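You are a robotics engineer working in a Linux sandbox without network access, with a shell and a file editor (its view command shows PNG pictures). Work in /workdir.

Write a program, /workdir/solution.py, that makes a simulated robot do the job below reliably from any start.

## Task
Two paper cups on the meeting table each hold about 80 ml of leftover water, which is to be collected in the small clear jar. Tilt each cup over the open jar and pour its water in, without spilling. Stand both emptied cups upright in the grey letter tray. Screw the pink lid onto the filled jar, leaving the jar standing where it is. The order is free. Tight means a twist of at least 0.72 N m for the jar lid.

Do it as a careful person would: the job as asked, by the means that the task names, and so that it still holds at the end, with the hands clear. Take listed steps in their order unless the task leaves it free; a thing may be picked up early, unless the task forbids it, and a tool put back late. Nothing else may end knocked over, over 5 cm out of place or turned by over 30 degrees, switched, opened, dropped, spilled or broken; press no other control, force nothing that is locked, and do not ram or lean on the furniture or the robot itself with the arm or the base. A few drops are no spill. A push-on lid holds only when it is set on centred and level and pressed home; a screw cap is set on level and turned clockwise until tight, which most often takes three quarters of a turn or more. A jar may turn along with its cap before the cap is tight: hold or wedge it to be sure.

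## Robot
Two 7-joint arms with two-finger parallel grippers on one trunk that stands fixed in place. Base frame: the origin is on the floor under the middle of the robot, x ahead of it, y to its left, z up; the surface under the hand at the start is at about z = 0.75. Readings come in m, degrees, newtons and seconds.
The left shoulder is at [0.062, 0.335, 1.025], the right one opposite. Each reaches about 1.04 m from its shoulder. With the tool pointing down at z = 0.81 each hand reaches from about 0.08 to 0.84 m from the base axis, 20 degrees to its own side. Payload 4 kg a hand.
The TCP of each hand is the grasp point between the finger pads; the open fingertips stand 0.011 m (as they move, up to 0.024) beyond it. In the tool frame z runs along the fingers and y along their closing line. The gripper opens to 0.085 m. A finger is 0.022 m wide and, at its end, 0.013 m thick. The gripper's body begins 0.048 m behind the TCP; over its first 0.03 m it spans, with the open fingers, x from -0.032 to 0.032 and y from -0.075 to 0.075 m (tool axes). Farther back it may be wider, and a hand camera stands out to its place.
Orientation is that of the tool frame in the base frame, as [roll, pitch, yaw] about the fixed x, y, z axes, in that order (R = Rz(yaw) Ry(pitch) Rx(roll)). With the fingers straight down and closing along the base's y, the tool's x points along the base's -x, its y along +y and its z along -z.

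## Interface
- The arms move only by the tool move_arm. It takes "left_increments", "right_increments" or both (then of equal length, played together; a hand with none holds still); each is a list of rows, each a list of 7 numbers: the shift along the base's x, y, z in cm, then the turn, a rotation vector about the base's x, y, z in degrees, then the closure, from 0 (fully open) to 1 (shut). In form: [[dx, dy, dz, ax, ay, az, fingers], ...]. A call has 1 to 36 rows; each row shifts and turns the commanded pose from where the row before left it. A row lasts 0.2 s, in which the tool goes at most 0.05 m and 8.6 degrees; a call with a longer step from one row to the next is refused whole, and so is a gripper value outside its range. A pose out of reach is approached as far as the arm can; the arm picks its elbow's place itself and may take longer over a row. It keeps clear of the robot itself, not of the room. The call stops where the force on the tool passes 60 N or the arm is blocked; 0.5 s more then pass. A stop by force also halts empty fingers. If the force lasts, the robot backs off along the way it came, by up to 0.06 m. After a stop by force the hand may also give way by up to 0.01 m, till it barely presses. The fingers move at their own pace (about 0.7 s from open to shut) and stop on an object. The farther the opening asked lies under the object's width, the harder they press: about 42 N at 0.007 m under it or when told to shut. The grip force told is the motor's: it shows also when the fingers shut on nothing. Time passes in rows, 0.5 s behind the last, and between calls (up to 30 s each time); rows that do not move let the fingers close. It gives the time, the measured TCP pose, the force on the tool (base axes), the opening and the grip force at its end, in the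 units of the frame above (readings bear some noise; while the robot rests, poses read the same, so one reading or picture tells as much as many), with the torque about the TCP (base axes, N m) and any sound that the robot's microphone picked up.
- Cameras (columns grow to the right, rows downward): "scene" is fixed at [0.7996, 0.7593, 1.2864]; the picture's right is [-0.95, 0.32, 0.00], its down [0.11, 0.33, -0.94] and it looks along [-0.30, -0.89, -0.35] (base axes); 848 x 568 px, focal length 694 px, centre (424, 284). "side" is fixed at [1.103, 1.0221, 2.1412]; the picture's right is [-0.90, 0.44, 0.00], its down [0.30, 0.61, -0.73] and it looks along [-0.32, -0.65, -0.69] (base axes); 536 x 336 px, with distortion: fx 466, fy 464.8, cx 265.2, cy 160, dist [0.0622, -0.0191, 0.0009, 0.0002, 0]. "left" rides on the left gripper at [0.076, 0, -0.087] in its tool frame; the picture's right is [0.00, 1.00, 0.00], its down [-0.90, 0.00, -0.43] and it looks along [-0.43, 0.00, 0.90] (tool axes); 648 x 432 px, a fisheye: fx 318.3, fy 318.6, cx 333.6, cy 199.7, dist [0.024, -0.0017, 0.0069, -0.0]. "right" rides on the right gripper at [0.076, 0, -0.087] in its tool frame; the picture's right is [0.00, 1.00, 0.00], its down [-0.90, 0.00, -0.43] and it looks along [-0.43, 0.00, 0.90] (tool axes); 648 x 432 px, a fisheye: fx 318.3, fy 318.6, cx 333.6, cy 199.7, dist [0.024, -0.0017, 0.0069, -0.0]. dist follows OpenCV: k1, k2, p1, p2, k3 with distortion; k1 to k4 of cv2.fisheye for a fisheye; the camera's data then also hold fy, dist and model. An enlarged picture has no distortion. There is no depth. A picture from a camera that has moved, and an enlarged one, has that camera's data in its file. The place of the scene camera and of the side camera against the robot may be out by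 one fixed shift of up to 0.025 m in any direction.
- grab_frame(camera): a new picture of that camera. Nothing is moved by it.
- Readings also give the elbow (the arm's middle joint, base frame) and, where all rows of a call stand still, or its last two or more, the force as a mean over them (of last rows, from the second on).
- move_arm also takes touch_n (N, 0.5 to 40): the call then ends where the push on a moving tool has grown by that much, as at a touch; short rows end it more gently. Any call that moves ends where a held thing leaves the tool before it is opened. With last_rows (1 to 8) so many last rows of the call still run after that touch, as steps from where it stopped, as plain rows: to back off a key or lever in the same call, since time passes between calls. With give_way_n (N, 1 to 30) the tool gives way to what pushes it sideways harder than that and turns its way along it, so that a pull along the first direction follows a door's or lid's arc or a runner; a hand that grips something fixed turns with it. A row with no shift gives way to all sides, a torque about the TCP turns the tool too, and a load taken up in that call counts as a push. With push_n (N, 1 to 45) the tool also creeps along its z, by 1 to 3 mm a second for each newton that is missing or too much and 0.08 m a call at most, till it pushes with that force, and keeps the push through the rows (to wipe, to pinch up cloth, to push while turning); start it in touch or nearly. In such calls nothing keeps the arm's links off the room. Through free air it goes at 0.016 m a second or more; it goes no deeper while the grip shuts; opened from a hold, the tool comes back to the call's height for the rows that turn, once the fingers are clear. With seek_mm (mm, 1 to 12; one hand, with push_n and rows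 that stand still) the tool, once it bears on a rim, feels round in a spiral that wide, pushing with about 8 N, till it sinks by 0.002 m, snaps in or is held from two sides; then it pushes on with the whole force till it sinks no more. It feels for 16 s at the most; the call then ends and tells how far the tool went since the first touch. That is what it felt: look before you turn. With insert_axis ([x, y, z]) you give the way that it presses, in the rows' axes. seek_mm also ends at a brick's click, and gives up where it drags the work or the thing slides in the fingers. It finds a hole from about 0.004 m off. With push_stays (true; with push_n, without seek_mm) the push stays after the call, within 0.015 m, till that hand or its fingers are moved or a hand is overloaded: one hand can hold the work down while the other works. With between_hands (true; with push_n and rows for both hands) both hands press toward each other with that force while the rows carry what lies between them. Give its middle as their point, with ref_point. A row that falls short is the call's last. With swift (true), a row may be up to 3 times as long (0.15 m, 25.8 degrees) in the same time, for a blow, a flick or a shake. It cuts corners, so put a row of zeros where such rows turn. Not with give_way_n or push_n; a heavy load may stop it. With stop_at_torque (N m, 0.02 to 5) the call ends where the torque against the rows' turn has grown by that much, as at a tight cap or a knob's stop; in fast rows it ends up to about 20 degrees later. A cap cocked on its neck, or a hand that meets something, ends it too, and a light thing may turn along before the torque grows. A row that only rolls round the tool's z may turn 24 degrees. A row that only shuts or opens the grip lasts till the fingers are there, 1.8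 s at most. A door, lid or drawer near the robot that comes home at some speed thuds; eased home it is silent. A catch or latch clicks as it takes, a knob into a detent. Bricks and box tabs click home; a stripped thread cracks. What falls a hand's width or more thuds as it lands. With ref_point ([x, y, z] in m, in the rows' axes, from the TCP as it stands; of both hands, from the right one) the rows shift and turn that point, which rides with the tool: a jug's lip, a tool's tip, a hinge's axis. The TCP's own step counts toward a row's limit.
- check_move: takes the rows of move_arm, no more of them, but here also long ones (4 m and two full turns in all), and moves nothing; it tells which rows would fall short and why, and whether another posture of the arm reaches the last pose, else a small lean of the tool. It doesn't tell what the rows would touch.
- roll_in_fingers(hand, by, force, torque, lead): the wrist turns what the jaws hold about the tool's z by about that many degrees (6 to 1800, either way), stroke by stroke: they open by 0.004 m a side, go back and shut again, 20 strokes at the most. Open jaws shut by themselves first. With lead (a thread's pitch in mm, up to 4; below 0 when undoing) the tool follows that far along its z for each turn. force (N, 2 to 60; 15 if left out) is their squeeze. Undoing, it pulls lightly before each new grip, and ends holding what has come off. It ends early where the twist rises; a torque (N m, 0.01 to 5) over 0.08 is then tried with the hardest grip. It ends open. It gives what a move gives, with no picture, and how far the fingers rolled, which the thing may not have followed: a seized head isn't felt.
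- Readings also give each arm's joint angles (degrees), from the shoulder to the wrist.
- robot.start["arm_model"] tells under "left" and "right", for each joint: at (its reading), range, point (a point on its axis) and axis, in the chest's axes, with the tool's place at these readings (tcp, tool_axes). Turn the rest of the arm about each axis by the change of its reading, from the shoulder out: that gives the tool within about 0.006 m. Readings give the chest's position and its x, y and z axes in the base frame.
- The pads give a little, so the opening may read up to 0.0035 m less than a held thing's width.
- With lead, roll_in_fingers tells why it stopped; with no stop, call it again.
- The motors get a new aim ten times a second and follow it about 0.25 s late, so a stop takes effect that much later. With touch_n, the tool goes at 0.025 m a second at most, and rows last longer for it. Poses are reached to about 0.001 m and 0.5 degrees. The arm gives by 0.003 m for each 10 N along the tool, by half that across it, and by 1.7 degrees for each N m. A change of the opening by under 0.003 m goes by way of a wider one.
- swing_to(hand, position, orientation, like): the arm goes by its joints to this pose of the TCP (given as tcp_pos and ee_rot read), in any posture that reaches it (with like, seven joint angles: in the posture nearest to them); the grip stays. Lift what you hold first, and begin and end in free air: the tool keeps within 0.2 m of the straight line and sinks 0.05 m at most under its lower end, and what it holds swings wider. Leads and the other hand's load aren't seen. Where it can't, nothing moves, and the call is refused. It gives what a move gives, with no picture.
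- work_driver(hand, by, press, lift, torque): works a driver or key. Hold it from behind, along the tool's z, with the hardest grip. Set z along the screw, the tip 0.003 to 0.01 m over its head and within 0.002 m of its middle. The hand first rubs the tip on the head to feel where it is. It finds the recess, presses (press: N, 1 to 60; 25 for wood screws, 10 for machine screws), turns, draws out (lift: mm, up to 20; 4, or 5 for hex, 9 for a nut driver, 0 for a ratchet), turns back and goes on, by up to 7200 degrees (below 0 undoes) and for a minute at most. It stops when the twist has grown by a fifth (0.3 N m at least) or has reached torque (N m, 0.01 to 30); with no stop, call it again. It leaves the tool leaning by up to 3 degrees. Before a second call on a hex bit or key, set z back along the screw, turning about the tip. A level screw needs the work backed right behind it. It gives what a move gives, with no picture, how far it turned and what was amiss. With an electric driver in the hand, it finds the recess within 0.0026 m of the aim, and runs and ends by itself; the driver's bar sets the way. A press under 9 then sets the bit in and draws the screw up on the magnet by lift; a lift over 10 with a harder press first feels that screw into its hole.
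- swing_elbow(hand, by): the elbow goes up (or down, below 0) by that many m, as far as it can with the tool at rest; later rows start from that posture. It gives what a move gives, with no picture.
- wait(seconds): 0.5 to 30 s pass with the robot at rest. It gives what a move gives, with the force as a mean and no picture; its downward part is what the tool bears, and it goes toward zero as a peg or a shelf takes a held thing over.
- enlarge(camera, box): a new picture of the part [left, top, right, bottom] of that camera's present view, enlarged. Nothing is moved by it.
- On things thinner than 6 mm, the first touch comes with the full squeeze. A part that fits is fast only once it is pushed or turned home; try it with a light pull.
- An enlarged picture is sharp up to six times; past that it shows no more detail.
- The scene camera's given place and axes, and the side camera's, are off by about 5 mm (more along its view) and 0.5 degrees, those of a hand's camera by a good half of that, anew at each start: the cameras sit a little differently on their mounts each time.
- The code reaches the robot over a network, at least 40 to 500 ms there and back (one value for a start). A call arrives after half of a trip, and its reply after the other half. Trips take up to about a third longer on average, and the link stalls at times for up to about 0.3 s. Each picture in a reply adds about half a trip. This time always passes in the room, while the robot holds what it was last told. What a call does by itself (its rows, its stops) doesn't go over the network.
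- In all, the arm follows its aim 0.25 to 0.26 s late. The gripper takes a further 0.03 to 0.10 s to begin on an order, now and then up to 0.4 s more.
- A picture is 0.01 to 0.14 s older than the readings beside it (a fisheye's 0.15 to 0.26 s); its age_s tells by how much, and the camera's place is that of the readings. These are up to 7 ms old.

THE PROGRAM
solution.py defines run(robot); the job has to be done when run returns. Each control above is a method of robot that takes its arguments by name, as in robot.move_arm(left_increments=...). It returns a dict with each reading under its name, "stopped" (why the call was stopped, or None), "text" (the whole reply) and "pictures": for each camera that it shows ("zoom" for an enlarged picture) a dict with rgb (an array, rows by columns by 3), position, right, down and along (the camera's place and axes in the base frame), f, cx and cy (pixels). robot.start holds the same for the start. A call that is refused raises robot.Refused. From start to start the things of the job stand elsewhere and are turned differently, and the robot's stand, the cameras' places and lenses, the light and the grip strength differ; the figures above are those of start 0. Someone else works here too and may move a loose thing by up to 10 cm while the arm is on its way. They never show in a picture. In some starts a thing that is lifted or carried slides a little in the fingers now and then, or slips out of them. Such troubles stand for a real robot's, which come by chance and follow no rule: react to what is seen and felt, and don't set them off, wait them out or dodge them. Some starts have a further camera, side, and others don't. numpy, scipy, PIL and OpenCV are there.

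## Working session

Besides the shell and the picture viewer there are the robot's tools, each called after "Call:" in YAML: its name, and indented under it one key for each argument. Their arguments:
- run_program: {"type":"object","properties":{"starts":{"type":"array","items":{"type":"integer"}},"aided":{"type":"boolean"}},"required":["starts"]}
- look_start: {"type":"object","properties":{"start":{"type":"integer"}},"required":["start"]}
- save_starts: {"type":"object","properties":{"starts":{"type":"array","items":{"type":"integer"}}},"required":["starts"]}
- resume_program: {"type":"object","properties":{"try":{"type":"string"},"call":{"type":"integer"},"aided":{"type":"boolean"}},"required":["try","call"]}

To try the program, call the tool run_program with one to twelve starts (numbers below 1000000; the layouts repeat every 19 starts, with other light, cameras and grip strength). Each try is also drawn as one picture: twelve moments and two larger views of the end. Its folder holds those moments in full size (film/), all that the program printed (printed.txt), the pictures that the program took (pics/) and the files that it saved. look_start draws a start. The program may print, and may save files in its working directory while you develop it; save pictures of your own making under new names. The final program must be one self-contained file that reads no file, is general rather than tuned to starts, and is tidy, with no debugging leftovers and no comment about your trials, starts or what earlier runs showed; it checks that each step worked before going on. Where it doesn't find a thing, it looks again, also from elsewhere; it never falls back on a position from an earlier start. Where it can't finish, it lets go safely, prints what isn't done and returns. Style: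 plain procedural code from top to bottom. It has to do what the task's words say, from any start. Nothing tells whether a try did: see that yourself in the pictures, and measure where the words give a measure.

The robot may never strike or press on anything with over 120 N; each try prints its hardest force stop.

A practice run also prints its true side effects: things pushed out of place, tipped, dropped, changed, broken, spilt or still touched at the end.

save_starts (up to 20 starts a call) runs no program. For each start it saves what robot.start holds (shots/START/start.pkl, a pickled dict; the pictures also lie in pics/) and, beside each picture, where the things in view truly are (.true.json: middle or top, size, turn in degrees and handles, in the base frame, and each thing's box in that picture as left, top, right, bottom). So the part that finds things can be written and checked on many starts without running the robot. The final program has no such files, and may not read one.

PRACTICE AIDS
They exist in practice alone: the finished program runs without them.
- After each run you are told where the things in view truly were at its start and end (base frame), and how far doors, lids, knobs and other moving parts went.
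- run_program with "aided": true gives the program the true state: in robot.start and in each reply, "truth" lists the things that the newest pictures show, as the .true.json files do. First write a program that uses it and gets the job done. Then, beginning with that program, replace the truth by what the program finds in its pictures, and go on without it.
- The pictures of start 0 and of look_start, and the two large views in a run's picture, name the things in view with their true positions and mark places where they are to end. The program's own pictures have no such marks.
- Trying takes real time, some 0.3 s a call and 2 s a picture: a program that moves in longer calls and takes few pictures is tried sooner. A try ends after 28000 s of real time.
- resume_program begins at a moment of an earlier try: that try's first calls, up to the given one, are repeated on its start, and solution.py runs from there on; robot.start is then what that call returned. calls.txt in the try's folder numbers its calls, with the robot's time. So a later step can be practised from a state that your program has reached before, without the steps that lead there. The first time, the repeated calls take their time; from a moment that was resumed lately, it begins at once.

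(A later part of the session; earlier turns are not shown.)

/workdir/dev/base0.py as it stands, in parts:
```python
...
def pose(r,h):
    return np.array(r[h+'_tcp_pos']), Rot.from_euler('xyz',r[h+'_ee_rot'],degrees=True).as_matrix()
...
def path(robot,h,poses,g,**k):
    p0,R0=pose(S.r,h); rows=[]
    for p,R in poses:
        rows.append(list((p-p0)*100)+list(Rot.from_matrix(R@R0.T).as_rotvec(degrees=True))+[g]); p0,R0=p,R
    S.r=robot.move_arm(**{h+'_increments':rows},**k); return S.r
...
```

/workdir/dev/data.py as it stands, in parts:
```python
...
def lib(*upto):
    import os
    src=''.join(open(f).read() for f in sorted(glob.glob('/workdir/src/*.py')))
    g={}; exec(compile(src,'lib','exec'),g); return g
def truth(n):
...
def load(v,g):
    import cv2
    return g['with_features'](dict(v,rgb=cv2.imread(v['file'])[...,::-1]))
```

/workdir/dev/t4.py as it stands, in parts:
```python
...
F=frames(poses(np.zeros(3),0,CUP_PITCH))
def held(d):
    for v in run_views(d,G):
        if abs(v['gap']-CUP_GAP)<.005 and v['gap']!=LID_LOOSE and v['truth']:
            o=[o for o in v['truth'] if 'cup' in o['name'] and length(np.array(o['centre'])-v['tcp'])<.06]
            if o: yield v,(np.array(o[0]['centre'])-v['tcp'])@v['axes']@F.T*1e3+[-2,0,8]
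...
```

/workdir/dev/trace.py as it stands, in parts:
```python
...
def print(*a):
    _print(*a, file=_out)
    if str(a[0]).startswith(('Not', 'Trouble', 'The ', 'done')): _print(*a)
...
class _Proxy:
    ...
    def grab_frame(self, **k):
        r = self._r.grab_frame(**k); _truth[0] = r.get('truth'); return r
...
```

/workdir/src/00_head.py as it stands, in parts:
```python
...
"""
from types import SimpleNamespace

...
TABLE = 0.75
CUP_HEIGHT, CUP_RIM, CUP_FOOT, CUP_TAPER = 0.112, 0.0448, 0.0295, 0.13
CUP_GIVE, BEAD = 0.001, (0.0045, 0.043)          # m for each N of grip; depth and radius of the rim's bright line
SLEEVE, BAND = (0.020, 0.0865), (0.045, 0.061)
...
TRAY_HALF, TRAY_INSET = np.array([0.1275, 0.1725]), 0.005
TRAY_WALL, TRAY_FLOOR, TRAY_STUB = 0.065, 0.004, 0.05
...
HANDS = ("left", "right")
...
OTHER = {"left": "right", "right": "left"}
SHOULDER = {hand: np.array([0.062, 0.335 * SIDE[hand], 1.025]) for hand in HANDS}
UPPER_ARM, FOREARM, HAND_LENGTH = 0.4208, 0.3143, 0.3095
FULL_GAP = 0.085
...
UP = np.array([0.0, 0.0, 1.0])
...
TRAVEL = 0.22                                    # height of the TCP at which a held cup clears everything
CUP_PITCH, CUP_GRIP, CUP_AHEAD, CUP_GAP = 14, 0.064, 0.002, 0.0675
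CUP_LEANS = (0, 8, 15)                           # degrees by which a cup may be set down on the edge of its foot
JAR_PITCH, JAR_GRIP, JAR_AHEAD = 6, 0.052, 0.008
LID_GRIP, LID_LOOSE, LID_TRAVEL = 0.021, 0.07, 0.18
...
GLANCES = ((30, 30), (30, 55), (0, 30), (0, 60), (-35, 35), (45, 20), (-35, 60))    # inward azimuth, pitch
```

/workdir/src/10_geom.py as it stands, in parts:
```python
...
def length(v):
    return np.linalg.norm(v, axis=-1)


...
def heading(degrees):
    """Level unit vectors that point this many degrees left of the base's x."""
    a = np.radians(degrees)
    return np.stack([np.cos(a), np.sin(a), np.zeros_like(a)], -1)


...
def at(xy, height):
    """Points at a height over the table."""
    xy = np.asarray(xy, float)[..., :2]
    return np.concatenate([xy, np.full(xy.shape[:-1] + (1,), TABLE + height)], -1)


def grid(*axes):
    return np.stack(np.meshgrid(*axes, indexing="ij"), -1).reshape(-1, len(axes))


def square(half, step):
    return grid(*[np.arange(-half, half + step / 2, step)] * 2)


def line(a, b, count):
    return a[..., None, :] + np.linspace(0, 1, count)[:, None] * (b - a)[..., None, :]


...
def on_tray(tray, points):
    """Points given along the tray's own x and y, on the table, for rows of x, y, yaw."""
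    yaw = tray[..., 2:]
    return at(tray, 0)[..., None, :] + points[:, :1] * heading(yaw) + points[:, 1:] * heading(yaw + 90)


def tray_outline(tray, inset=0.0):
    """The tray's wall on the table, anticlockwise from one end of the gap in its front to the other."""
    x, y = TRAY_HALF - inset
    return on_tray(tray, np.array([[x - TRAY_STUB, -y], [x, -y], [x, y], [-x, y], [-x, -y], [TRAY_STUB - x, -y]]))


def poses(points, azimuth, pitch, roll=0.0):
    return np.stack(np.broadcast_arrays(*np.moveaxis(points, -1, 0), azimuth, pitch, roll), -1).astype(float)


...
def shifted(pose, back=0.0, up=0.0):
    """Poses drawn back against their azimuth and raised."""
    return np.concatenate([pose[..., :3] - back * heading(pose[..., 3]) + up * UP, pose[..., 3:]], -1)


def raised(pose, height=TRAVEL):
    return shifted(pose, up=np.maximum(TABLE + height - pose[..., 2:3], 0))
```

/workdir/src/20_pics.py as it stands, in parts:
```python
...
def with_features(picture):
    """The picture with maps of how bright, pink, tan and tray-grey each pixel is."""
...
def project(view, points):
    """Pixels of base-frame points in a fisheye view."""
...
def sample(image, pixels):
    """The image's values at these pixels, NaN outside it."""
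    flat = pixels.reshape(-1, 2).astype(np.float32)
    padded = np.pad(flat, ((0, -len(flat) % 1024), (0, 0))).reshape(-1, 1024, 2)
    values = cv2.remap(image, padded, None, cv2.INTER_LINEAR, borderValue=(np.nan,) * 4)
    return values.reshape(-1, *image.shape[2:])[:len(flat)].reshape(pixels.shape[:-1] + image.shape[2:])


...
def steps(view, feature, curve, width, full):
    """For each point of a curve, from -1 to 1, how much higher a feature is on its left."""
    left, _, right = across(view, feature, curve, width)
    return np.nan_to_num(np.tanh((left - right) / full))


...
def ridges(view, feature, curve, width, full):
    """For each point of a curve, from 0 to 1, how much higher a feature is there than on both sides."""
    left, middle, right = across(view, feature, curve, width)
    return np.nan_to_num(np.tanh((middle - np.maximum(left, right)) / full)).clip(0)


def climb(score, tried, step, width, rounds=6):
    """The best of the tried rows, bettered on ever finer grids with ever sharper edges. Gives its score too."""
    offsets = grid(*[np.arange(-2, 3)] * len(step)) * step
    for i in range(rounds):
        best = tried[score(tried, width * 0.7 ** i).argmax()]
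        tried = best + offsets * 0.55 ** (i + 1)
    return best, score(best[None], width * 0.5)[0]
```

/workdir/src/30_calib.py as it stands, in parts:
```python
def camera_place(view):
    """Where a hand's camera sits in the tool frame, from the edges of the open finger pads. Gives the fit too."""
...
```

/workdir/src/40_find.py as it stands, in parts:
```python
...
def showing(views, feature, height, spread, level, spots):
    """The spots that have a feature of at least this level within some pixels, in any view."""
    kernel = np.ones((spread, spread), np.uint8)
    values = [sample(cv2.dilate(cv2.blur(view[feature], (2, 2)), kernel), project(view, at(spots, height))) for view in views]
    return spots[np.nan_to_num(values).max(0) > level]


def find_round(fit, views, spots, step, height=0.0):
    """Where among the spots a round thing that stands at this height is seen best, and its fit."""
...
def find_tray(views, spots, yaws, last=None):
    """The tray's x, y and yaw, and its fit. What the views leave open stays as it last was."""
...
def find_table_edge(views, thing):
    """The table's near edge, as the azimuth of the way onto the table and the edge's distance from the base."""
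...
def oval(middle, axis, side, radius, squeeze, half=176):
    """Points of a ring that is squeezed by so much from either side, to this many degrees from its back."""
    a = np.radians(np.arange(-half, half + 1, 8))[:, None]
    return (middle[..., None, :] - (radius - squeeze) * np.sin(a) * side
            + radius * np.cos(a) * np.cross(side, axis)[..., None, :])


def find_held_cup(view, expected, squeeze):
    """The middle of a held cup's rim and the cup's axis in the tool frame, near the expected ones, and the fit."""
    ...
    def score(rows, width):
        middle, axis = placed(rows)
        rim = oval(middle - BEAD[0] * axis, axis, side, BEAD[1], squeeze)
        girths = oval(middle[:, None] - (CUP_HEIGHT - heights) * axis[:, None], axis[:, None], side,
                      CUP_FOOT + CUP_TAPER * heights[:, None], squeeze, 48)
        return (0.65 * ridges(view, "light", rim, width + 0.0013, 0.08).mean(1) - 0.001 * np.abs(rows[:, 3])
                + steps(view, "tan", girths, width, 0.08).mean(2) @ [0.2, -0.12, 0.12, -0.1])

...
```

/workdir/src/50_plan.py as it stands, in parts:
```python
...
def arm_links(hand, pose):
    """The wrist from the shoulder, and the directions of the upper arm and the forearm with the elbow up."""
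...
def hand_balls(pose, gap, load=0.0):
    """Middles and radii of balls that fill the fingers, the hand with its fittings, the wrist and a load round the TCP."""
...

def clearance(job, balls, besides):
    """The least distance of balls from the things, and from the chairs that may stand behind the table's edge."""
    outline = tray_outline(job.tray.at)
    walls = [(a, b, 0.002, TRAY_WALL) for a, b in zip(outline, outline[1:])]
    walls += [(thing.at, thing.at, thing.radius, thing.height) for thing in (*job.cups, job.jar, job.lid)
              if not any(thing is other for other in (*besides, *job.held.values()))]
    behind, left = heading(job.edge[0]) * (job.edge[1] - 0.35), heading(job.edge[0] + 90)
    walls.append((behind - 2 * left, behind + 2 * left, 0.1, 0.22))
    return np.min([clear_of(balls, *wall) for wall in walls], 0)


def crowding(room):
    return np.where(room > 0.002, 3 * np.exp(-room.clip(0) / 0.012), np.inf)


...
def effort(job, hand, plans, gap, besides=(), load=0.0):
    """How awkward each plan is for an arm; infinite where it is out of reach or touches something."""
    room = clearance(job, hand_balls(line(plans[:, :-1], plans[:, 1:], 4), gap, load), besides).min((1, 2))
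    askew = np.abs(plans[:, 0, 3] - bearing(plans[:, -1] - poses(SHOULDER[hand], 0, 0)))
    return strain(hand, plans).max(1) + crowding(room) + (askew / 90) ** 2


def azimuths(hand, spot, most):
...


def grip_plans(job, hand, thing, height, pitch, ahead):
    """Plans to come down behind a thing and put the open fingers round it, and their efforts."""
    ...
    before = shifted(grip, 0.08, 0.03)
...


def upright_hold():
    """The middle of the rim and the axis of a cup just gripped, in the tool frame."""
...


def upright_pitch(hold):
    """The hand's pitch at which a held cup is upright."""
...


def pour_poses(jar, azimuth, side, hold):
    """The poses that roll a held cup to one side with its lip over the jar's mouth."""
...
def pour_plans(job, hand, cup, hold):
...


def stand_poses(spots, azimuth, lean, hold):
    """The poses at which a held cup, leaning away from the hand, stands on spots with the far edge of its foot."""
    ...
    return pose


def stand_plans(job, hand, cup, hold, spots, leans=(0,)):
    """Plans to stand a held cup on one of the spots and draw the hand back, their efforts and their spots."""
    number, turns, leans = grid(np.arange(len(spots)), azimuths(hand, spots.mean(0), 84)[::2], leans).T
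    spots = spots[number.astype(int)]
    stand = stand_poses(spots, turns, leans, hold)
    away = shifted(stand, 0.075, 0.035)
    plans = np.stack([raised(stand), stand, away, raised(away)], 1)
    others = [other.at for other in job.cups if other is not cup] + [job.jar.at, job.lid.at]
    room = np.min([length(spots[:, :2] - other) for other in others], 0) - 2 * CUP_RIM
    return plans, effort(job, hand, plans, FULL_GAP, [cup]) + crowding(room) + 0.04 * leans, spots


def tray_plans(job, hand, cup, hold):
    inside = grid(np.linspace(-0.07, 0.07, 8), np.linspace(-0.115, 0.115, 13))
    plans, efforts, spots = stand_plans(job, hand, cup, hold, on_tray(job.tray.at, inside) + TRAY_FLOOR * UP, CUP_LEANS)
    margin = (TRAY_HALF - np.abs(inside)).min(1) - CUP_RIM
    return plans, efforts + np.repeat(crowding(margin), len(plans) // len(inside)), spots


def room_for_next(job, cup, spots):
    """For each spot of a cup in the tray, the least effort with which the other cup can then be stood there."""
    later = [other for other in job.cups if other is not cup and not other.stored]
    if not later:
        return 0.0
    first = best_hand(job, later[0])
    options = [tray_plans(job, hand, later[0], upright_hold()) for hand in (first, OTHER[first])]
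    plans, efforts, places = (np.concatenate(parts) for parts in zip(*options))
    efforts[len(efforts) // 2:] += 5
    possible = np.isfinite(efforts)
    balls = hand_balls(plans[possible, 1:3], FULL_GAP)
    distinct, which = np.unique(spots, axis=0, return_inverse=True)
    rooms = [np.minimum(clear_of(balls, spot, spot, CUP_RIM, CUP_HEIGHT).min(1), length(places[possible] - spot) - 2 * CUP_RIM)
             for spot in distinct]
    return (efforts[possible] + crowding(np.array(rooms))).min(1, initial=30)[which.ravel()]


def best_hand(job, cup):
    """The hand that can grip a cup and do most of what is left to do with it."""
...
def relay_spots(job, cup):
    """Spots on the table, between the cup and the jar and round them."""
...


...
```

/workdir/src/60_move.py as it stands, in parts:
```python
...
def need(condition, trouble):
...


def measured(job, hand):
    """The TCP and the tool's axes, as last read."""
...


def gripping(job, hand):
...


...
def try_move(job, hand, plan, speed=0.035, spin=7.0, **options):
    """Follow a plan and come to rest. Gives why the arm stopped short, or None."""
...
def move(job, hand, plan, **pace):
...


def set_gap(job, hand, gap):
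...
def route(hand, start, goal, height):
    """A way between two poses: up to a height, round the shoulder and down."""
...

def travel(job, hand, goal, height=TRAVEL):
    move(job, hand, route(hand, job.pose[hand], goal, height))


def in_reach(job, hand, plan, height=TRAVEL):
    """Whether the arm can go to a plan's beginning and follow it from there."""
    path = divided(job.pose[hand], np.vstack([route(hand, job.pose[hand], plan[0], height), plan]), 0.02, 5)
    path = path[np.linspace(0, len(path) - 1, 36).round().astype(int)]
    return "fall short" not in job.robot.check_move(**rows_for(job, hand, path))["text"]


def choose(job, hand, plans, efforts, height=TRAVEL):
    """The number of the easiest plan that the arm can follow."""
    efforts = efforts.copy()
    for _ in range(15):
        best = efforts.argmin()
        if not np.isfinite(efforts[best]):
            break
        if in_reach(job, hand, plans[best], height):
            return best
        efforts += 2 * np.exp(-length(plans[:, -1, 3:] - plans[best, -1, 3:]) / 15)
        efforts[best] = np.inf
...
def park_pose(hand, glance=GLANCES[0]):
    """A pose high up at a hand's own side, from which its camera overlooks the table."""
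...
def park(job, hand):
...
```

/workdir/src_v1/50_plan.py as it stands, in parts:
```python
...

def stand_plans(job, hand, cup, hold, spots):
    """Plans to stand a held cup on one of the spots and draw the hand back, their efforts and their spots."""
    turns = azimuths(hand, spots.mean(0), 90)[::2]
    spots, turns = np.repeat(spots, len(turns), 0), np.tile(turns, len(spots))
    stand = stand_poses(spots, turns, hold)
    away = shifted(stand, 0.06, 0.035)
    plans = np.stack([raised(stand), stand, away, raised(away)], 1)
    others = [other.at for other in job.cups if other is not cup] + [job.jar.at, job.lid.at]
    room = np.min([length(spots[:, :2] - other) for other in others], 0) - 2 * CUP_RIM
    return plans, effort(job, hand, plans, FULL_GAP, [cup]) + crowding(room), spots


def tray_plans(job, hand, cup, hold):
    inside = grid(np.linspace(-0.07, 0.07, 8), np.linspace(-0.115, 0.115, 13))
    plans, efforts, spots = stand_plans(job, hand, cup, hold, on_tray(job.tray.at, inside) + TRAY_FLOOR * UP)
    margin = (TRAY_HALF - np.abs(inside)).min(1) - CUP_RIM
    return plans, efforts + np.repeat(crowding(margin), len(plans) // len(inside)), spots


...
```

```bash
cd /workdir && cat > dev/t12.py <<'E'
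import sys,time; sys.path[:0]=['dev','.']
from t4 import *
import glob
V=[(d,v,t) for d in sorted(glob.glob('runs/01[34]_*')) for v,t in held(d)]
def variant(view, squeeze, W, wr, two, wd=0.002):
    expected=upright_hold()
    side, upright = view["axes"][:, 1], view["axes"] @ expected[1]
    ahead = np.cross(upright, side)
    heights = np.array([SLEEVE[1], BAND[1], BAND[0], SLEEVE[0]])[:, None]
    def placed(rows):
        axis = upright * np.cos(np.radians(rows[:, 3:])) + ahead * np.sin(np.radians(rows[:, 3:]))
        shift = rows[:, :3] @ [ahead, side, upright] + (CUP_HEIGHT - CUP_GRIP) * (axis - upright)
        return view["tcp"] + view["axes"] @ expected[0] + shift, axis
    def score(rows, width):
        middle, axis = placed(rows)
        rim = oval(middle - BEAD[0] * axis, axis, side, BEAD[1], squeeze)
        girths = oval(middle[:, None] - (CUP_HEIGHT - heights) * axis[:, None], axis[:, None], side, CUP_FOOT + CUP_TAPER * heights[:, None], squeeze, 48)
        return (wr * ridges(view, "light", rim, width + 0.0013, 0.08).mean(1) - 0.001 * np.abs(rows[:, 3]) + steps(view, "tan", girths, width, 0.08).mean(2) @ W)
    near = grid(np.linspace(-0.008, 0.016, 13), [0], np.linspace(-0.016, 0.044, 31), np.linspace(-24, 24, 13))
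    if two==0: best, fit = climb(score, near, [0.002, 0.001, 0.002, 3], wd)
    else:
        starts=[near, grid(np.linspace(-.003,.003,5),[0],np.linspace(-.004,.004,5),[-4,0,4])]
        best, fit = max((climb(score, s, [0.002, 0.001, 0.002, 3], wd) for s in starts), key=lambda f:f[1])
    middle, axis = placed(best[None])
    return np.concatenate([middle - view["tcp"], axis]) @ view["axes"], fit
opts={'base':([.2,-.12,.12,-.1],.65,0),'two':([.2,-.12,.12,-.1],.65,1),'low':([.22,-.06,.06,-.04],.72,0),'low2':([.22,-.06,.06,-.04],.72,1),'narrow':([.2,-.12,.12,-.1],.65,0,.0012)}
R={k:[] for k in opts}
for d,v,t in V:
    w=load(v,G)
    for k,o in opts.items():
        h,fit=variant(w,CUP_GIVE*v['force'],*o)
        e=(h[0]-.056*h[1]-upright_hold()[0]+.056*upright_hold()[1])@F.T*1e3-t
        R[k].append([*e,upright_pitch(h)-CUP_PITCH,fit])
for k in R:
    E=np.array(R[k]); print(k,'sd',E.std(0),'n>3',(np.abs(E[:,:3]).max(1)>3).sum(),'max',np.abs(E[:,:3]).max(0),'minfit',E[:,4].min().round(2))
E
time python dev/t12.py
```

```text
base sd [0.8  0.55 2.55 0.98 0.08] n>3 12 max [ 3.5   1.62 14.11] minfit 0.39
two sd [0.61 0.54 1.1  0.85 0.08] n>3 5 max [2.36 1.71 4.63] minfit 0.39
low sd [0.67 0.56 1.06 0.88 0.07] n>3 4 max [2.37 1.7  4.69] minfit 0.39
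low2 sd [0.67 0.55 1.06 0.88 0.07] n>3 4 max [2.57 1.7  4.69] minfit 0.39
narrow sd [1.4  0.55 5.71 1.36 0.11] n>3 49 max [ 4.54  1.62 17.61] minfit 0.25
real	6m4.709s
user	5m54.238s
sys	0m15.885s
```

```bash
cd /workdir && sed -i 's/return (0.65 \* ridges(view, "light", rim/return (0.72 * ridges(view, "light", rim/; s/@ \[0.2, -0.12, 0.12, -0.1\])/@ [0.22, -0.06, 0.06, -0.04])/' src/40_find.py && python dev/t4.py runs/014_start28
```

```text
runs/014_start28 163.9 [-2.37 -0.38  3.57] -8.4 0.73
runs/014_start28 225.2 [ 1.46 -0.89 -4.69] -0.8 0.41
runs/014_start28 262.4 [ 0.84 -0.58  0.07] -4.0 0.53
18 mean [-0.09 -0.21 -0.09 -1.32  0.52] sd [0.87 0.69 1.82 2.19 0.08] min fit 0.4
```

View /workdir/v/a.png

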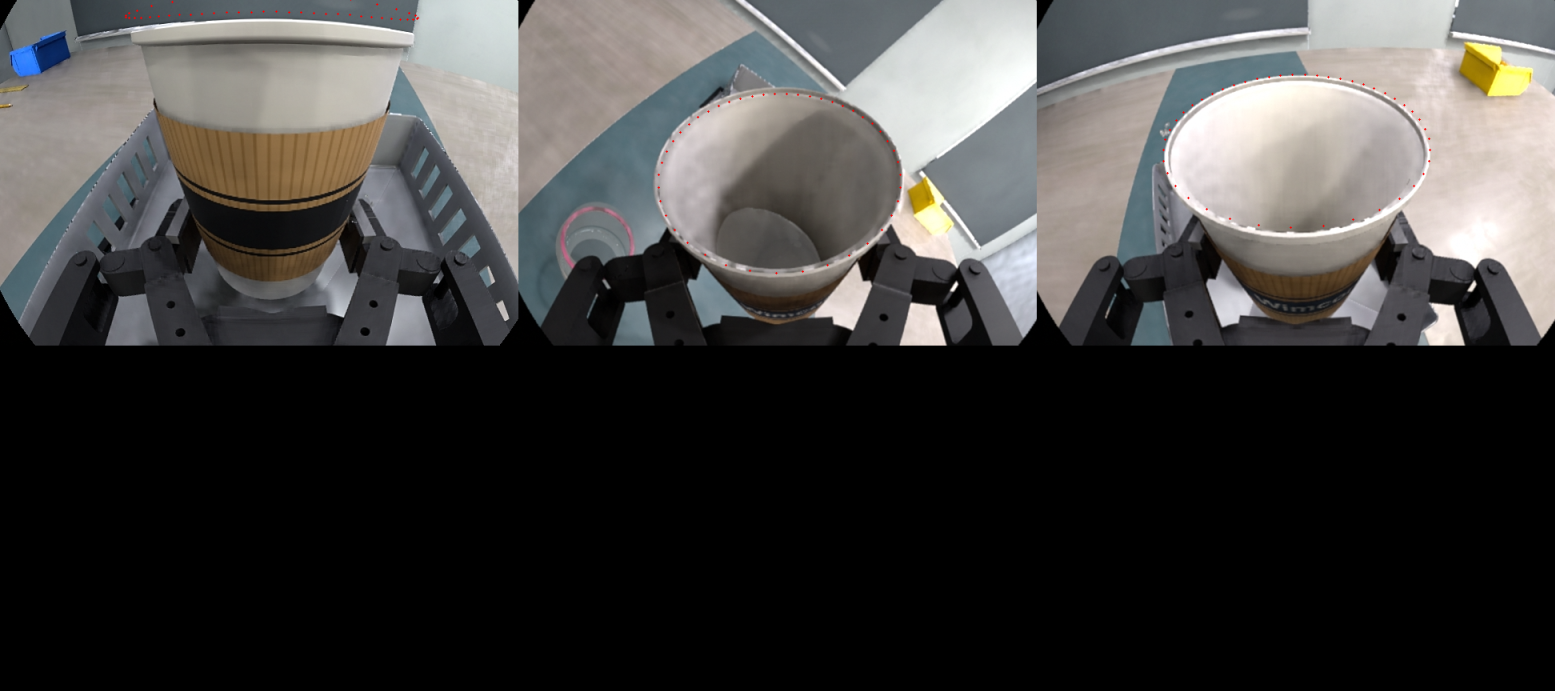

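```bash
cd /workdir && cat > dev/t13.py <<'E'
import sys; sys.path[:0]=['dev','.']
from data import *
for n in range(19):
    T=truth(n); O={}
    for f in glob.glob(f'/workdir/shots/{n}/pics/*.true.json'):
        for o in json.load(open(f))['things']:
            if not any(k in o['name'] for k in ('cup','jar','letter tray')): O[o['name'],tuple(np.round((o.get('centre') or o.get('top'))[:2],2))]=o
    P=np.array([*T['cups'],T['jar'],T['lid']])
    s=[]
    for (k,c),o in O.items():
        s.append((round(float(np.linalg.norm(P-c,axis=1).min()),2),k,o.get('size')))
    print(n,'cups',T['cups'].round(2).tolist(),'jar',T['jar'].round(2),'lid',T['lid'].round(2),'tray',T['tray'].round(2),sorted(s,key=lambda x:x[0])[:2])
E
python dev/t13.py; cat dev/t3.py
```

```text
0 cups [[0.31, 0.01], [0.41, -0.28]] jar [0.5  0.01] lid [ 0.32 -0.15] tray [  0.86  -0.22 168.  ] []
1 cups [[0.63, -0.43], [0.67, 0.31]] jar [0.7  0.09] lid [ 0.57 -0.1 ] tray [9.80e-01 3.00e-02 1.05e+02] []
2 cups [[0.57, -0.42], [0.6, 0.06]] jar [ 0.42 -0.28] lid [ 0.42 -0.15] tray [  0.96  -0.07 -35.  ] []
3 cups [[0.53, 0.3], [0.58, -0.44]] jar [ 0.38 -0.26] lid [ 0.42 -0.15] tray [ 9.70e-01 -4.00e-02 -1.03e+02] []
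4 cups [[0.37, -0.46], [0.55, 0.1]] jar [ 0.59 -0.09] lid [ 0.37 -0.2 ] tray [  1.    -0.14 -10.  ] []
5 cups [[0.7, -0.34], [0.89, 0.24]] jar [ 0.8  -0.17] lid [ 0.67 -0.1 ] tray [  1.08  -0.12 -74.  ] []
6 cups [[0.64, -0.41], [0.73, 0.2]] jar [0.56 0.05] lid [ 0.62 -0.1 ] tray [  1.01  -0.19 -73.  ] []
7 cups [[0.51, -0.32], [0.55, 0.25]] jar [ 0.52 -0.17] lid [ 0.42 -0.15] tray [ 8.20e-01  9.00e-02 -1.47e+02] []
8 cups [[0.41, -0.47], [0.6, 0.14]] jar [ 0.47 -0.26] lid [ 0.37 -0.2 ] tray [   0.91   -0.33 -146.  ] []
9 cups [[0.62, 0.38], [0.66, -0.31]] jar [0.67 0.05] lid [ 0.57 -0.1 ] tray [  0.99  -0.09 -78.  ] []
10 cups [[0.56, -0.46], [0.62, 0.26]] jar [ 0.62 -0.1 ] lid [ 0.42 -0.15] tray [   0.86   -0.27 -109.  ] []
11 cups [[0.68, 0.18], [0.79, -0.31]] jar [ 0.65 -0.18] lid [ 0.62 -0.05] tray [ 1.03  0.15 69.  ] []
12 cups [[0.75, 0.29], [0.77, -0.32]] jar [0.67 0.  ] lid [ 0.57 -0.1 ] tray [ 9.80e-01 -7.00e-02 -1.07e+02] []
13 cups [[0.6, 0.27], [0.79, -0.4]] jar [0.76 0.09] lid [ 0.62 -0.05] tray [ 0.91 -0.18 78.  ] []
14 cups [[0.62, -0.4], [0.68, 0.42]] jar [ 0.78 -0.08] lid [ 0.62 -0.05] tray [ 9.70e-01  3.00e-02 -1.79e+02] []
15 cups [[0.26, 0.53], [0.81, 0.33]] jar [0.54 0.36] lid [0.44 0.44] tray [   0.58    0.87 -162.  ] []
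16 cups [[0.38, 0.82], [0.84, 0.33]] jar [0.51 0.32] lid [0.44 0.44] tray [ 0.61  0.58 51.  ] []
17 cups [[0.35, 0.21], [0.47, -0.39]] jar [ 0.52 -0.27] lid [ 0.42 -0.15] tray [ 9.80e-01 -9.00e-02 -1.45e+02] []
18 cups [[0.38, 0.01], [0.59, -0.41]] jar [0.5  0.02] lid [ 0.42 -0.15] tray [8.30e-01 3.00e-02 1.14e+02] []
import sys,time; sys.path[:0]=['dev','.']
from data import *; G=lib(); globals().update(G)
np.set_printoptions(suppress=True,linewidth=200,precision=2)
def mkjob(n):
    T=truth(n); N=SimpleNamespace; az=45 if n%19 in (15,16) else 0
    return N(cups=[N(at=c,radius=CUP_RIM,height=CUP_HEIGHT,full=True,stored=False,tries=dict(left=0,right=0)) for c in T['cups']],jar=N(at=T['jar'],radius=JAR_RADIUS,height=JAR_HEIGHT),lid=N(at=T['lid'],radius=LID_RADIUS,height=LID_HEIGHT),tray=N(at=T['tray']),edge=(az,heading(az)[:2]@T['lid']-.12),held={})
if __name__=='__main__':
  for n in range(19):
    job=mkjob(n); t=time.time(); s=f'{n}'
    for cup in sorted(job.cups,key=lambda c:length(c.at-job.jar.at)):
        h=best_hand(job,cup)
        P,E=grip_plans(job,h,cup,CUP_GRIP,CUP_PITCH,CUP_AHEAD); s+=f' | {h[0]} grip {E.min():.1f} az {P[E.argmin(),0,3]:.0f}'
        job.held[h]=cup
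        P,E=pour_plans(job,h,cup,upright_hold()); s+=f' pour {E.min():.1f} {P[E.argmin(),-1,3]:.0f} {P[E.argmin(),-1,5]:.0f}'
        P,E,S=tray_plans(job,h,cup,upright_hold())
        if not np.isfinite(E.min()):
            s+=' RELAY'; h=OTHER[h]; P,E,S=tray_plans(job,h,cup,upright_hold())
        E2=E+room_for_next(job,cup,S); i=E2.argmin(); d=S[i]-at(job.tray.at,0)
        s+=f' tray {E[i]:.1f} {E2[i]:.1f} az {P[i,0,3]:.0f} at {d@heading(job.tray.at[2]):.2f},{d@heading(job.tray.at[2]+90):.2f}'
        cup.at=S[i,:2]; cup.full=False; cup.stored=True; job.held={}
    h=min(HANDS,key=lambda h:length(at(job.jar.at,0)-SHOULDER[h])); job.held[h]=job.lid
    P,E=grip_plans(job,OTHER[h],job.jar,JAR_GRIP,JAR_PITCH,JAR_AHEAD); s+=f' | lid {h[0]} hold {E.min():.1f} {P[E.argmin(),0,3]:.0f}'
    s+=' strokes '+str([6*len(stroke(job,h,p,P[E.argmin(),-1])) for p in (90,80,72,65)])
    print(s,round(time.time()-t,1))
```

```bash
cd /workdir && cp -r src src_v2 && python - <<'E'
import re
def sub(f,a,b,n=1):
    s=open('src/'+f).read(); assert s.count(a)>=1,(f,a); open('src/'+f,'w').write(s.replace(a,b) if n==0 else s.replace(a,b,n))
sub('00_head.py','from types import SimpleNamespace','from contextlib import suppress\nfrom types import SimpleNamespace')
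sub('00_head.py','CUP_LEANS = (0, 8, 15) ','CUP_SLACK, CUP_FIRM = 2.5, 3.5                   # N of grip; a much harder one would crease the paper\nCUP_LEANS = (0, 8, 15) ')
# planning
sub('50_plan.py','''def clearance(job, balls, besides):
    """The least distance of balls from the things, and from the chairs that may stand behind the table's edge."""
    outline = tray_outline(job.tray.at)
    walls = [(a, b, 0.002, TRAY_WALL) for a, b in zip(outline, outline[1:])]
    walls += [(thing.at, thing.at, thing.radius, thing.height) for thing in (*job.cups, job.jar, job.lid)
              if not any(thing is other for other in (*besides, *job.held.values()))]
    behind, left = heading(job.edge[0]) * (job.edge[1] - 0.35), heading(job.edge[0] + 90)
    walls.append((behind - 2 * left, behind + 2 * left, 0.1, 0.22))
''','''def among(thing, things):
    return any(thing is other for other in things)


def loose_things(job):
    """The things that are neither in a hand nor, like the lid in the end, on another one."""
    things = [job.jar, *job.cups, job.tray] + ([] if job.capped else [job.lid])
    return [thing for thing in things if not among(thing, job.held.values())]


def round_things(job, besides):
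    return [thing for thing in loose_things(job) if thing.at is not None and not among(thing, (job.tray, *besides))]


def clearance(job, balls, besides):
    """The least distance of balls from the things, and from the chairs that may stand behind the table's edge."""
    behind, left = heading(job.edge[0]) * (job.edge[1] - 0.35), heading(job.edge[0] + 90)
    walls = [(behind - 2 * left, behind + 2 * left, 0.1, 0.22)]
    walls += [(thing.at, thing.at, thing.radius, thing.height) for thing in round_things(job, besides)]
    if job.tray.at is not None:
        outline = tray_outline(job.tray.at)
        walls += [(a, b, 0.002, TRAY_WALL) for a, b in zip(outline, outline[1:])]
''')
sub('50_plan.py','''def stand_plans(job, hand, cup, hold, spots, leans=(0,)):''','''def stand_plans(job, hand, cup, hold, spots):''')
sub('50_plan.py','''[::2], leans).T''','''[::2], CUP_LEANS).T''')
sub('50_plan.py','''    others = [other.at for other in job.cups if other is not cup] + [job.jar.at, job.lid.at]
    room = np.min([length(spots[:, :2] - other) for other in others], 0) - 2 * CUP_RIM
    return''','''    middles, radii = hand_balls(stand, FULL_GAP)
    room = np.min([(middles[..., 2] - radii).min(1) - spots[:, 2] + 0.01,
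                   *(length(spots[:, :2] - other.at) - 2 * CUP_RIM for other in round_things(job, [cup]))], 0)
    return''')
sub('50_plan.py','''TRAY_FLOOR * UP, CUP_LEANS)''','''TRAY_FLOOR * UP)''')
sub('50_plan.py','''def room_for_next(job, cup, spots):''','''def table_plans(job, hand, cup, hold):
    """Plans to stand a held cup on the table near its way to the jar, where either hand can take it again."""
    spots = (line(cup.at, cup.at if job.jar.at is None else job.jar.at, 8)[:, None] + square(0.06, 0.06)).reshape(-1, 2)
    plans, efforts, spots = stand_plans(job, hand, cup, hold, at(spots, 0))
    room = np.minimum(spots @ heading(job.edge[0]) - job.edge[1] - 0.06, beside_tray(job, spots[:, :2]) - CUP_RIM)
    unhandy = sum(((length(spots - SHOULDER[either]) - 0.65) / 0.25) ** 2 for either in HANDS)
    return plans, efforts + crowding(room) + unhandy, spots


def beside_tray(job, spots):
    """How far spots lie outside the tray's wall; below 0 inside it."""
    if job.tray.at is None:
        return np.full(spots.shape[:-1], np.inf)
    sides = heading(job.tray.at[2] + np.array([0, 90]))[:, :2]
    return (np.abs((spots - job.tray.at[:2]) @ sides.T) - TRAY_HALF).max(-1)


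def stored(job, cup):
    """Whether a cup stands emptied in the tray."""
    return not cup.full and among(cup, round_things(job, [])) and beside_tray(job, cup.at) < 0.01 - CUP_FOOT


def room_for_next(job, cup, spots):''')
sub('50_plan.py','''other is not cup and not other.stored]''','''other is not cup and other.at is not None and not stored(job, other)]''')
sub('50_plan.py','''    plans, efforts, spots = stand_plans(job, hand, cup, hold, on_tray(job.tray.at, inside) + TRAY_FLOOR * UP)
    margin = (TRAY_HALF - np.abs(inside)).min(1) - CUP_RIM
    return plans, efforts + np.repeat(crowding(margin), len(plans) // len(inside)), spots''','''    plans, efforts, spots = stand_plans(job, hand, cup, hold, on_tray(job.tray.at, inside) + TRAY_FLOOR * UP)
    return plans, efforts + crowding(-beside_tray(job, spots[:, :2]) - CUP_RIM), spots''')
s=open('src/50_plan.py').read()
s=re.sub(r'def relay_spots.*?\n\n\n','',s,flags=re.S); open('src/50_plan.py','w').write(s)
# moving
sub('60_move.py','''def travel(job, hand, goal, height=TRAVEL):
    move(job, hand, route(hand, job.pose[hand], goal, height))
''','''def travel(job, hand, goal, height=TRAVEL):
    """Go to a pose over all things, and there raise the elbow if it has sunk."""
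    move(job, hand, route(hand, job.pose[hand], goal, height))
    sag = (SHOULDER[hand] + UPPER_ARM * arm_links(hand, goal)[1] - job.now[hand + "_elbow"])[2]
    if sag > 0.04:
        with suppress(job.robot.Refused):
            job.now = job.robot.swing_elbow(hand=hand, by=float(sag))


def withdraw(job, hand):
    """Open the fingers, draw them back from a cup or jar that stands between them, and go up."""
    steep = job.pose[hand][4] > 60
    job.held.pop(hand, None)
    set_gap(job, hand, LID_LOOSE if steep else FULL_GAP)
    if not steep and job.pose[hand][2] < TABLE + CUP_HEIGHT + 0.03:
        if any(length(thing.at - job.pose[hand][:2]) < 0.06 for thing in round_things(job, [])):
            move(job, hand, shifted(job.pose[hand], 0.075, 0.035), speed=0.008)
    move(job, hand, raised(job.pose[hand]), speed=0.02)
    if steep:
        set_gap(job, hand, FULL_GAP)
''')
E
cat > src/70_look.py <<'E'


# ---------------------------------------------------------------- looking

def look(job, hand):
    """A new view from a hand's camera, placed by the hand's reading and by where the view shows the pads."""
    view = with_features(job.robot.grab_frame(camera=hand)["pictures"][hand])
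    if job.gap[hand] == FULL_GAP and job.mount[hand][1] < 0.55:
        job.mount[hand] = max(job.mount[hand], camera_place(view), key=lambda found: found[1])
    tcp, axes = measured(job, hand)
    view.update(tcp=tcp, axes=axes, position=tcp + axes @ job.mount[hand][0])
    if among(job.held.get(hand), job.cups):
        middle, axis = upright_hold() @ axes.T
        outline = project(view, oval(tcp + middle, axis, axes[:, 1], CUP_RIM + 0.004, 0))
        cv2.fillConvexPoly(view["grey"], cv2.convexHull(outline.astype(np.int32)), np.nan)
    return view


def unclaimed(job, thing, spots):
    """The spots at which no other cup is known to stand."""
    for other in round_things(job, [thing, job.jar, job.lid]):
        spots = spots[length(spots - other.at) > 0.06]
    return spots


def search_table(job, thing, views):
    """Where on the whole table the views show a thing best, and the fit."""
    spots = square(1.1, 0.02 if thing is job.tray else 0.007) + [0.3, 0.1]
    spots = spots[(spots @ heading(job.edge[0])[:2] > job.edge[1]) & (length(spots) < 1.35)]
    if thing is job.tray:
        patches = at(spots[:, None] + square(0.08, 0.04), 0)
        grey = np.nan_to_num([sample(view["grey"], project(view, patches)).mean(1) for view in views]).max(0)
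        return find_tray(views, spots[np.argsort(-grey)[:120]], np.arange(0, 360, 12))
    return find_round(thing.fit, views, showing(views, *thing.sign, unclaimed(job, thing, spots)), 0.007)


def survey(job, wanted, least=1):
    """Look over the table from the free hands, from ever new angles, until the wanted things are found."""
    views, free = [], [hand for hand in HANDS if hand not in job.held]
    for hand in free:
        park(job, hand)
    for count, glance in enumerate(GLANCES, 1):
        for hand in free:
            travel(job, hand, park_pose(hand, glance))
            views.append(look(job, hand))
        for thing in wanted:
            if thing.at is None and count >= least:
                place, fit = search_table(job, thing, views)
                thing.at = place if fit > thing.sure else None
                if thing is job.jar and thing.at is not None and not job.edge[1]:
                    job.edge = find_table_edge(views, at(place, 0))
        if all(thing.at is not None for thing in wanted):
            break
    for hand in free:
        travel(job, hand, park_pose(hand))


def locate(job, *things):
    """Search for those of the things that are missing."""
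    if any(thing.at is None for thing in things):
        survey(job, things)
    for thing in things:
        need(thing.at is not None, f"the {thing.name} is nowhere to be seen")


def track(job, thing, view):
    """Look for a thing round its last place and bring that up to date. Gives whether the view shows it."""
    if thing is job.tray:
        place, fit = find_tray([view], thing.at[:2] + square(0.12, 0.02), thing.at[2] + np.arange(-30, 31, 10), thing.at)
    else:
        spots = unclaimed(job, thing, thing.at + square(0.12, 0.006))
        place, fit = find_round(thing.fit, [view], spots, 0.006, floor_height(job, thing.at))
    moved, near = length((place - thing.at)[:2]) > 0.025, length(at(place, 0) - view["position"]) < 0.45
    seen = fit > thing.sure * (1 if moved else 0.55)
    if seen and (moved or near and thing is not job.tray):
        thing.at = place
        job.inspected &= thing is not job.tray
    return seen


def as_planned(job, hand, target):
    """Look at all things again, and search for a small target if it is gone. Gives whether nothing has moved."""
    things = [thing for thing in loose_things(job) if thing.at is not None]
    before = [thing.at for thing in things]
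    own, other = look(job, hand), look(job, OTHER[hand])
    for thing in things:
        if not track(job, thing, own) and not track(job, thing, other) and thing is target is not job.tray:
            thing.at = None
            locate(job, thing)
            return False
    return all(length((thing.at - old)[:2]) < (0.012 if thing is target else 0.025) for thing, old in zip(things, before))


def stays(job, hand, thing):
    """Look at a thing from close by. Gives whether it is still about where it was."""
    old = thing.at
    return track(job, thing, look(job, hand)) and length(thing.at - old) < 0.012


def inspect_tray(job, hand):
    """Find the tray's exact place from close by, while no held cup blocks the view."""
    spot = at(job.tray.at, TRAVEL)
    plans = shifted(poses(spot, azimuths(hand, spot, 90), 20), 0.2)[:, None].repeat(2, 1)
    efforts = effort(job, hand, plans, FULL_GAP)
    if np.isfinite(efforts.min()):
        travel(job, hand, plans[efforts.argmin(), 0])
        view, last = look(job, hand), job.tray.at
        place, fit = find_tray([view], last[:2] + square(0.12, 0.02), last[2] + np.arange(-30, 31, 10), last)
        if fit > 0.55 * job.tray.sure:
            job.tray.at, job.inspected = place, True
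E
python - <<'E'
def sub(f,a,b,n=1):
    s=open('/workdir/src/'+f).read(); assert s.count(a)>=1,(f,a); open('/workdir/src/'+f,'w').write(s.replace(a,b,n))
sub('50_plan.py','''def stored(job, cup):''','''def floor_height(job, spot):
    return TRAY_FLOOR if beside_tray(job, spot) < 0 else 0.0


def stored(job, cup):''')
E
cat > src/80_cups.py <<'E'


# ---------------------------------------------------------------- the cups

def reach_round(job, hand, thing, height, pitch, ahead):
    """Put the open fingers round a standing thing, looking at it from above and from close by."""
    for _ in range(6):
        level = height + floor_height(job, thing.at)
        plans, efforts = grip_plans(job, hand, thing, level, pitch, ahead)
        plan = plans[choose(job, hand, plans, efforts)]
        travel(job, hand, plan[0])
        if as_planned(job, hand, thing):
            move(job, hand, plan[1], speed=0.025)
            if stays(job, hand, thing):
                grip = shifted(poses(at(thing.at, level), plan[2, 3], pitch), ahead)
                move(job, hand, [shifted(grip, 0.06, 0.015), shifted(grip, 0.025), grip], speed=0.012)
                return
    raise RuntimeError(f"the {thing.name} wasn't found in one place for long enough")


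def cup_hold(job, hand):
    """How the cup sits in the fingers: the middle of its rim and its axis, in the tool frame. A slack grip is tightened."""
    while True:
        force = job.now[hand + "_gripper_force"]
        hold, fit = find_held_cup(look(job, hand), upright_hold(), CUP_GIVE * force)
        if force > CUP_SLACK or fit < 0.3 or job.gap[hand] < 0.056:
            break
        set_gap(job, hand, job.gap[hand] - 0.0033)
    need(gripping(job, hand), "the cup has slipped from the fingers")
    return hold if fit > 0.2 else upright_hold()


def slid(hold, before, most):
    """Whether the rim or the foot of a held cup is more than so far from where it was."""
    shift, turn = hold - before
    return max(length(shift), length(shift - CUP_HEIGHT * turn)) > most


def pick_cup(job, hand, cup):
    reach_round(job, hand, cup, CUP_GRIP, CUP_PITCH, CUP_AHEAD)
    for gap in (CUP_GAP, CUP_GAP - 0.002, CUP_GAP - 0.004):
        set_gap(job, hand, gap)
        if job.now[hand + "_gripper_force"] > CUP_FIRM:
            break
    need(gripping(job, hand), "the fingers shut beside the cup")
    job.held[hand] = cup
    move(job, hand, shifted(job.pose[hand], up=0.02), speed=0.008)
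    cup_hold(job, hand)
    move(job, hand, raised(job.pose[hand]), speed=0.025)


def weight(job, hand):
    job.now = job.robot.wait(seconds=2.0)
    return -job.now[hand + "_mean force"][2]


def tilt_cup(job, hand, azimuth, side):
    """Tilt the cup over the jar's mouth until it is upside of level, and back. Gives the weight that it lost."""
    before = weight(job, hand)
    if not stays(job, hand, job.jar):
        return None
    move(job, hand, pour_poses(job.jar.at, azimuth, side, cup_hold(job, hand))[1:3], speed=0.01, spin=4)
    path = pour_poses(job.jar.at, azimuth, side, cup_hold(job, hand))
    trouble = try_move(job, hand, path[2:], speed=0.005, spin=2.2)
    job.now = job.robot.wait(seconds=2.5)
    move(job, hand, path[side * path[:, 5] < side * job.pose[hand][5] + 1][:0:-1], spin=4)
    need(not trouble, f"the {hand} arm stopped while pouring: {trouble}")
    return before - weight(job, hand)


def pour(job, hand, cup):
    """Empty the held cup into the jar. If it hasn't got clearly lighter, it is tilted once more."""
    tilts = 0
    for _ in range(6):
        hold = cup_hold(job, hand)
        need(not slid(hold, upright_hold(), 0.025), "the cup sits badly in the fingers")
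        plans, efforts = pour_plans(job, hand, cup, hold)
        plan = plans[choose(job, hand, plans, efforts)]
        azimuth, side = plan[1, 3], np.sign(plan[1, 5])
        travel(job, hand, plan[0])
        move(job, hand, plan[1], spin=5)
        if as_planned(job, hand, job.jar):
            move(job, hand, pour_poses(job.jar.at, azimuth, side, hold)[1], speed=0.02)
            lost = tilt_cup(job, hand, azimuth, side)
            print('weight', lost and round(lost, 2))
            tilts += lost is not None
            cup.full = lost is None or lost < 0.35 and tilts < 2
        move(job, hand, plan[1::-1])
        if not cup.full:
            return
    raise RuntimeError("the cup couldn't be brought over the jar")


def stand_cup(job, hand, cup, in_tray):
    """Stand the held cup in the tray, or else on the table, and see that it stands."""
    bumps = []
    for _ in range(8):
        hold = cup_hold(job, hand)
        plans, efforts, spots = (tray_plans if in_tray else table_plans)(job, hand, cup, hold)
        efforts += room_for_next(job, cup, spots) if in_tray else 0
        efforts += sum(5 * np.exp(-length((plans[:, 1] - bump) * [1, 1, 0, 0.002, 0.002, 0]) / 0.04) for bump in bumps)
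        best = choose(job, hand, plans, efforts)
        spot, azimuth, lean = spots[best], plans[best, 1, 3], plans[best, 1, 4] - upright_pitch(hold)
        travel(job, hand, plans[best, 0])
        if not as_planned(job, hand, job.tray):
            continue
        move(job, hand, shifted(plans[best, 1], up=TRAY_WALL + 0.03), speed=0.025)
        latest = cup_hold(job, hand)
        if slid(latest, hold, 0.008):
            continue
        if try_move(job, hand, shifted(stand_poses(spot, azimuth, lean, latest), up=0.008), speed=0.005, touch_n=3):
            bumps.append(plans[best, 1])
            continue
        latest = cup_hold(job, hand)
        if slid(latest, hold, 0.008):
            continue
        try_move(job, hand, shifted(stand_poses(spot, azimuth, lean, latest), up=-0.012), speed=0.0015, touch_n=1.5)
        cup.at = spot[:2]
        withdraw(job, hand)
        as_planned(job, hand, cup)
        return
    raise RuntimeError("no free place was found for the cup")


def clear_cup(job, cup):
    """Take a cup as far on its way, over the jar to the tray, as one hand can."""
    locate(job, cup, job.jar, job.tray)
    hand = best_hand(job, cup)
    cup.tries[hand] += 1
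    if not job.inspected:
        inspect_tray(job, hand)
    pick_cup(job, hand, cup)
    if cup.full and np.isfinite(pour_plans(job, hand, cup, upright_hold())[1].min()):
        pour(job, hand, cup)
    stand_cup(job, hand, cup, not cup.full and np.isfinite(tray_plans(job, hand, cup, upright_hold())[1].min()))
    park(job, hand)
E
```

```text
(no output)
```

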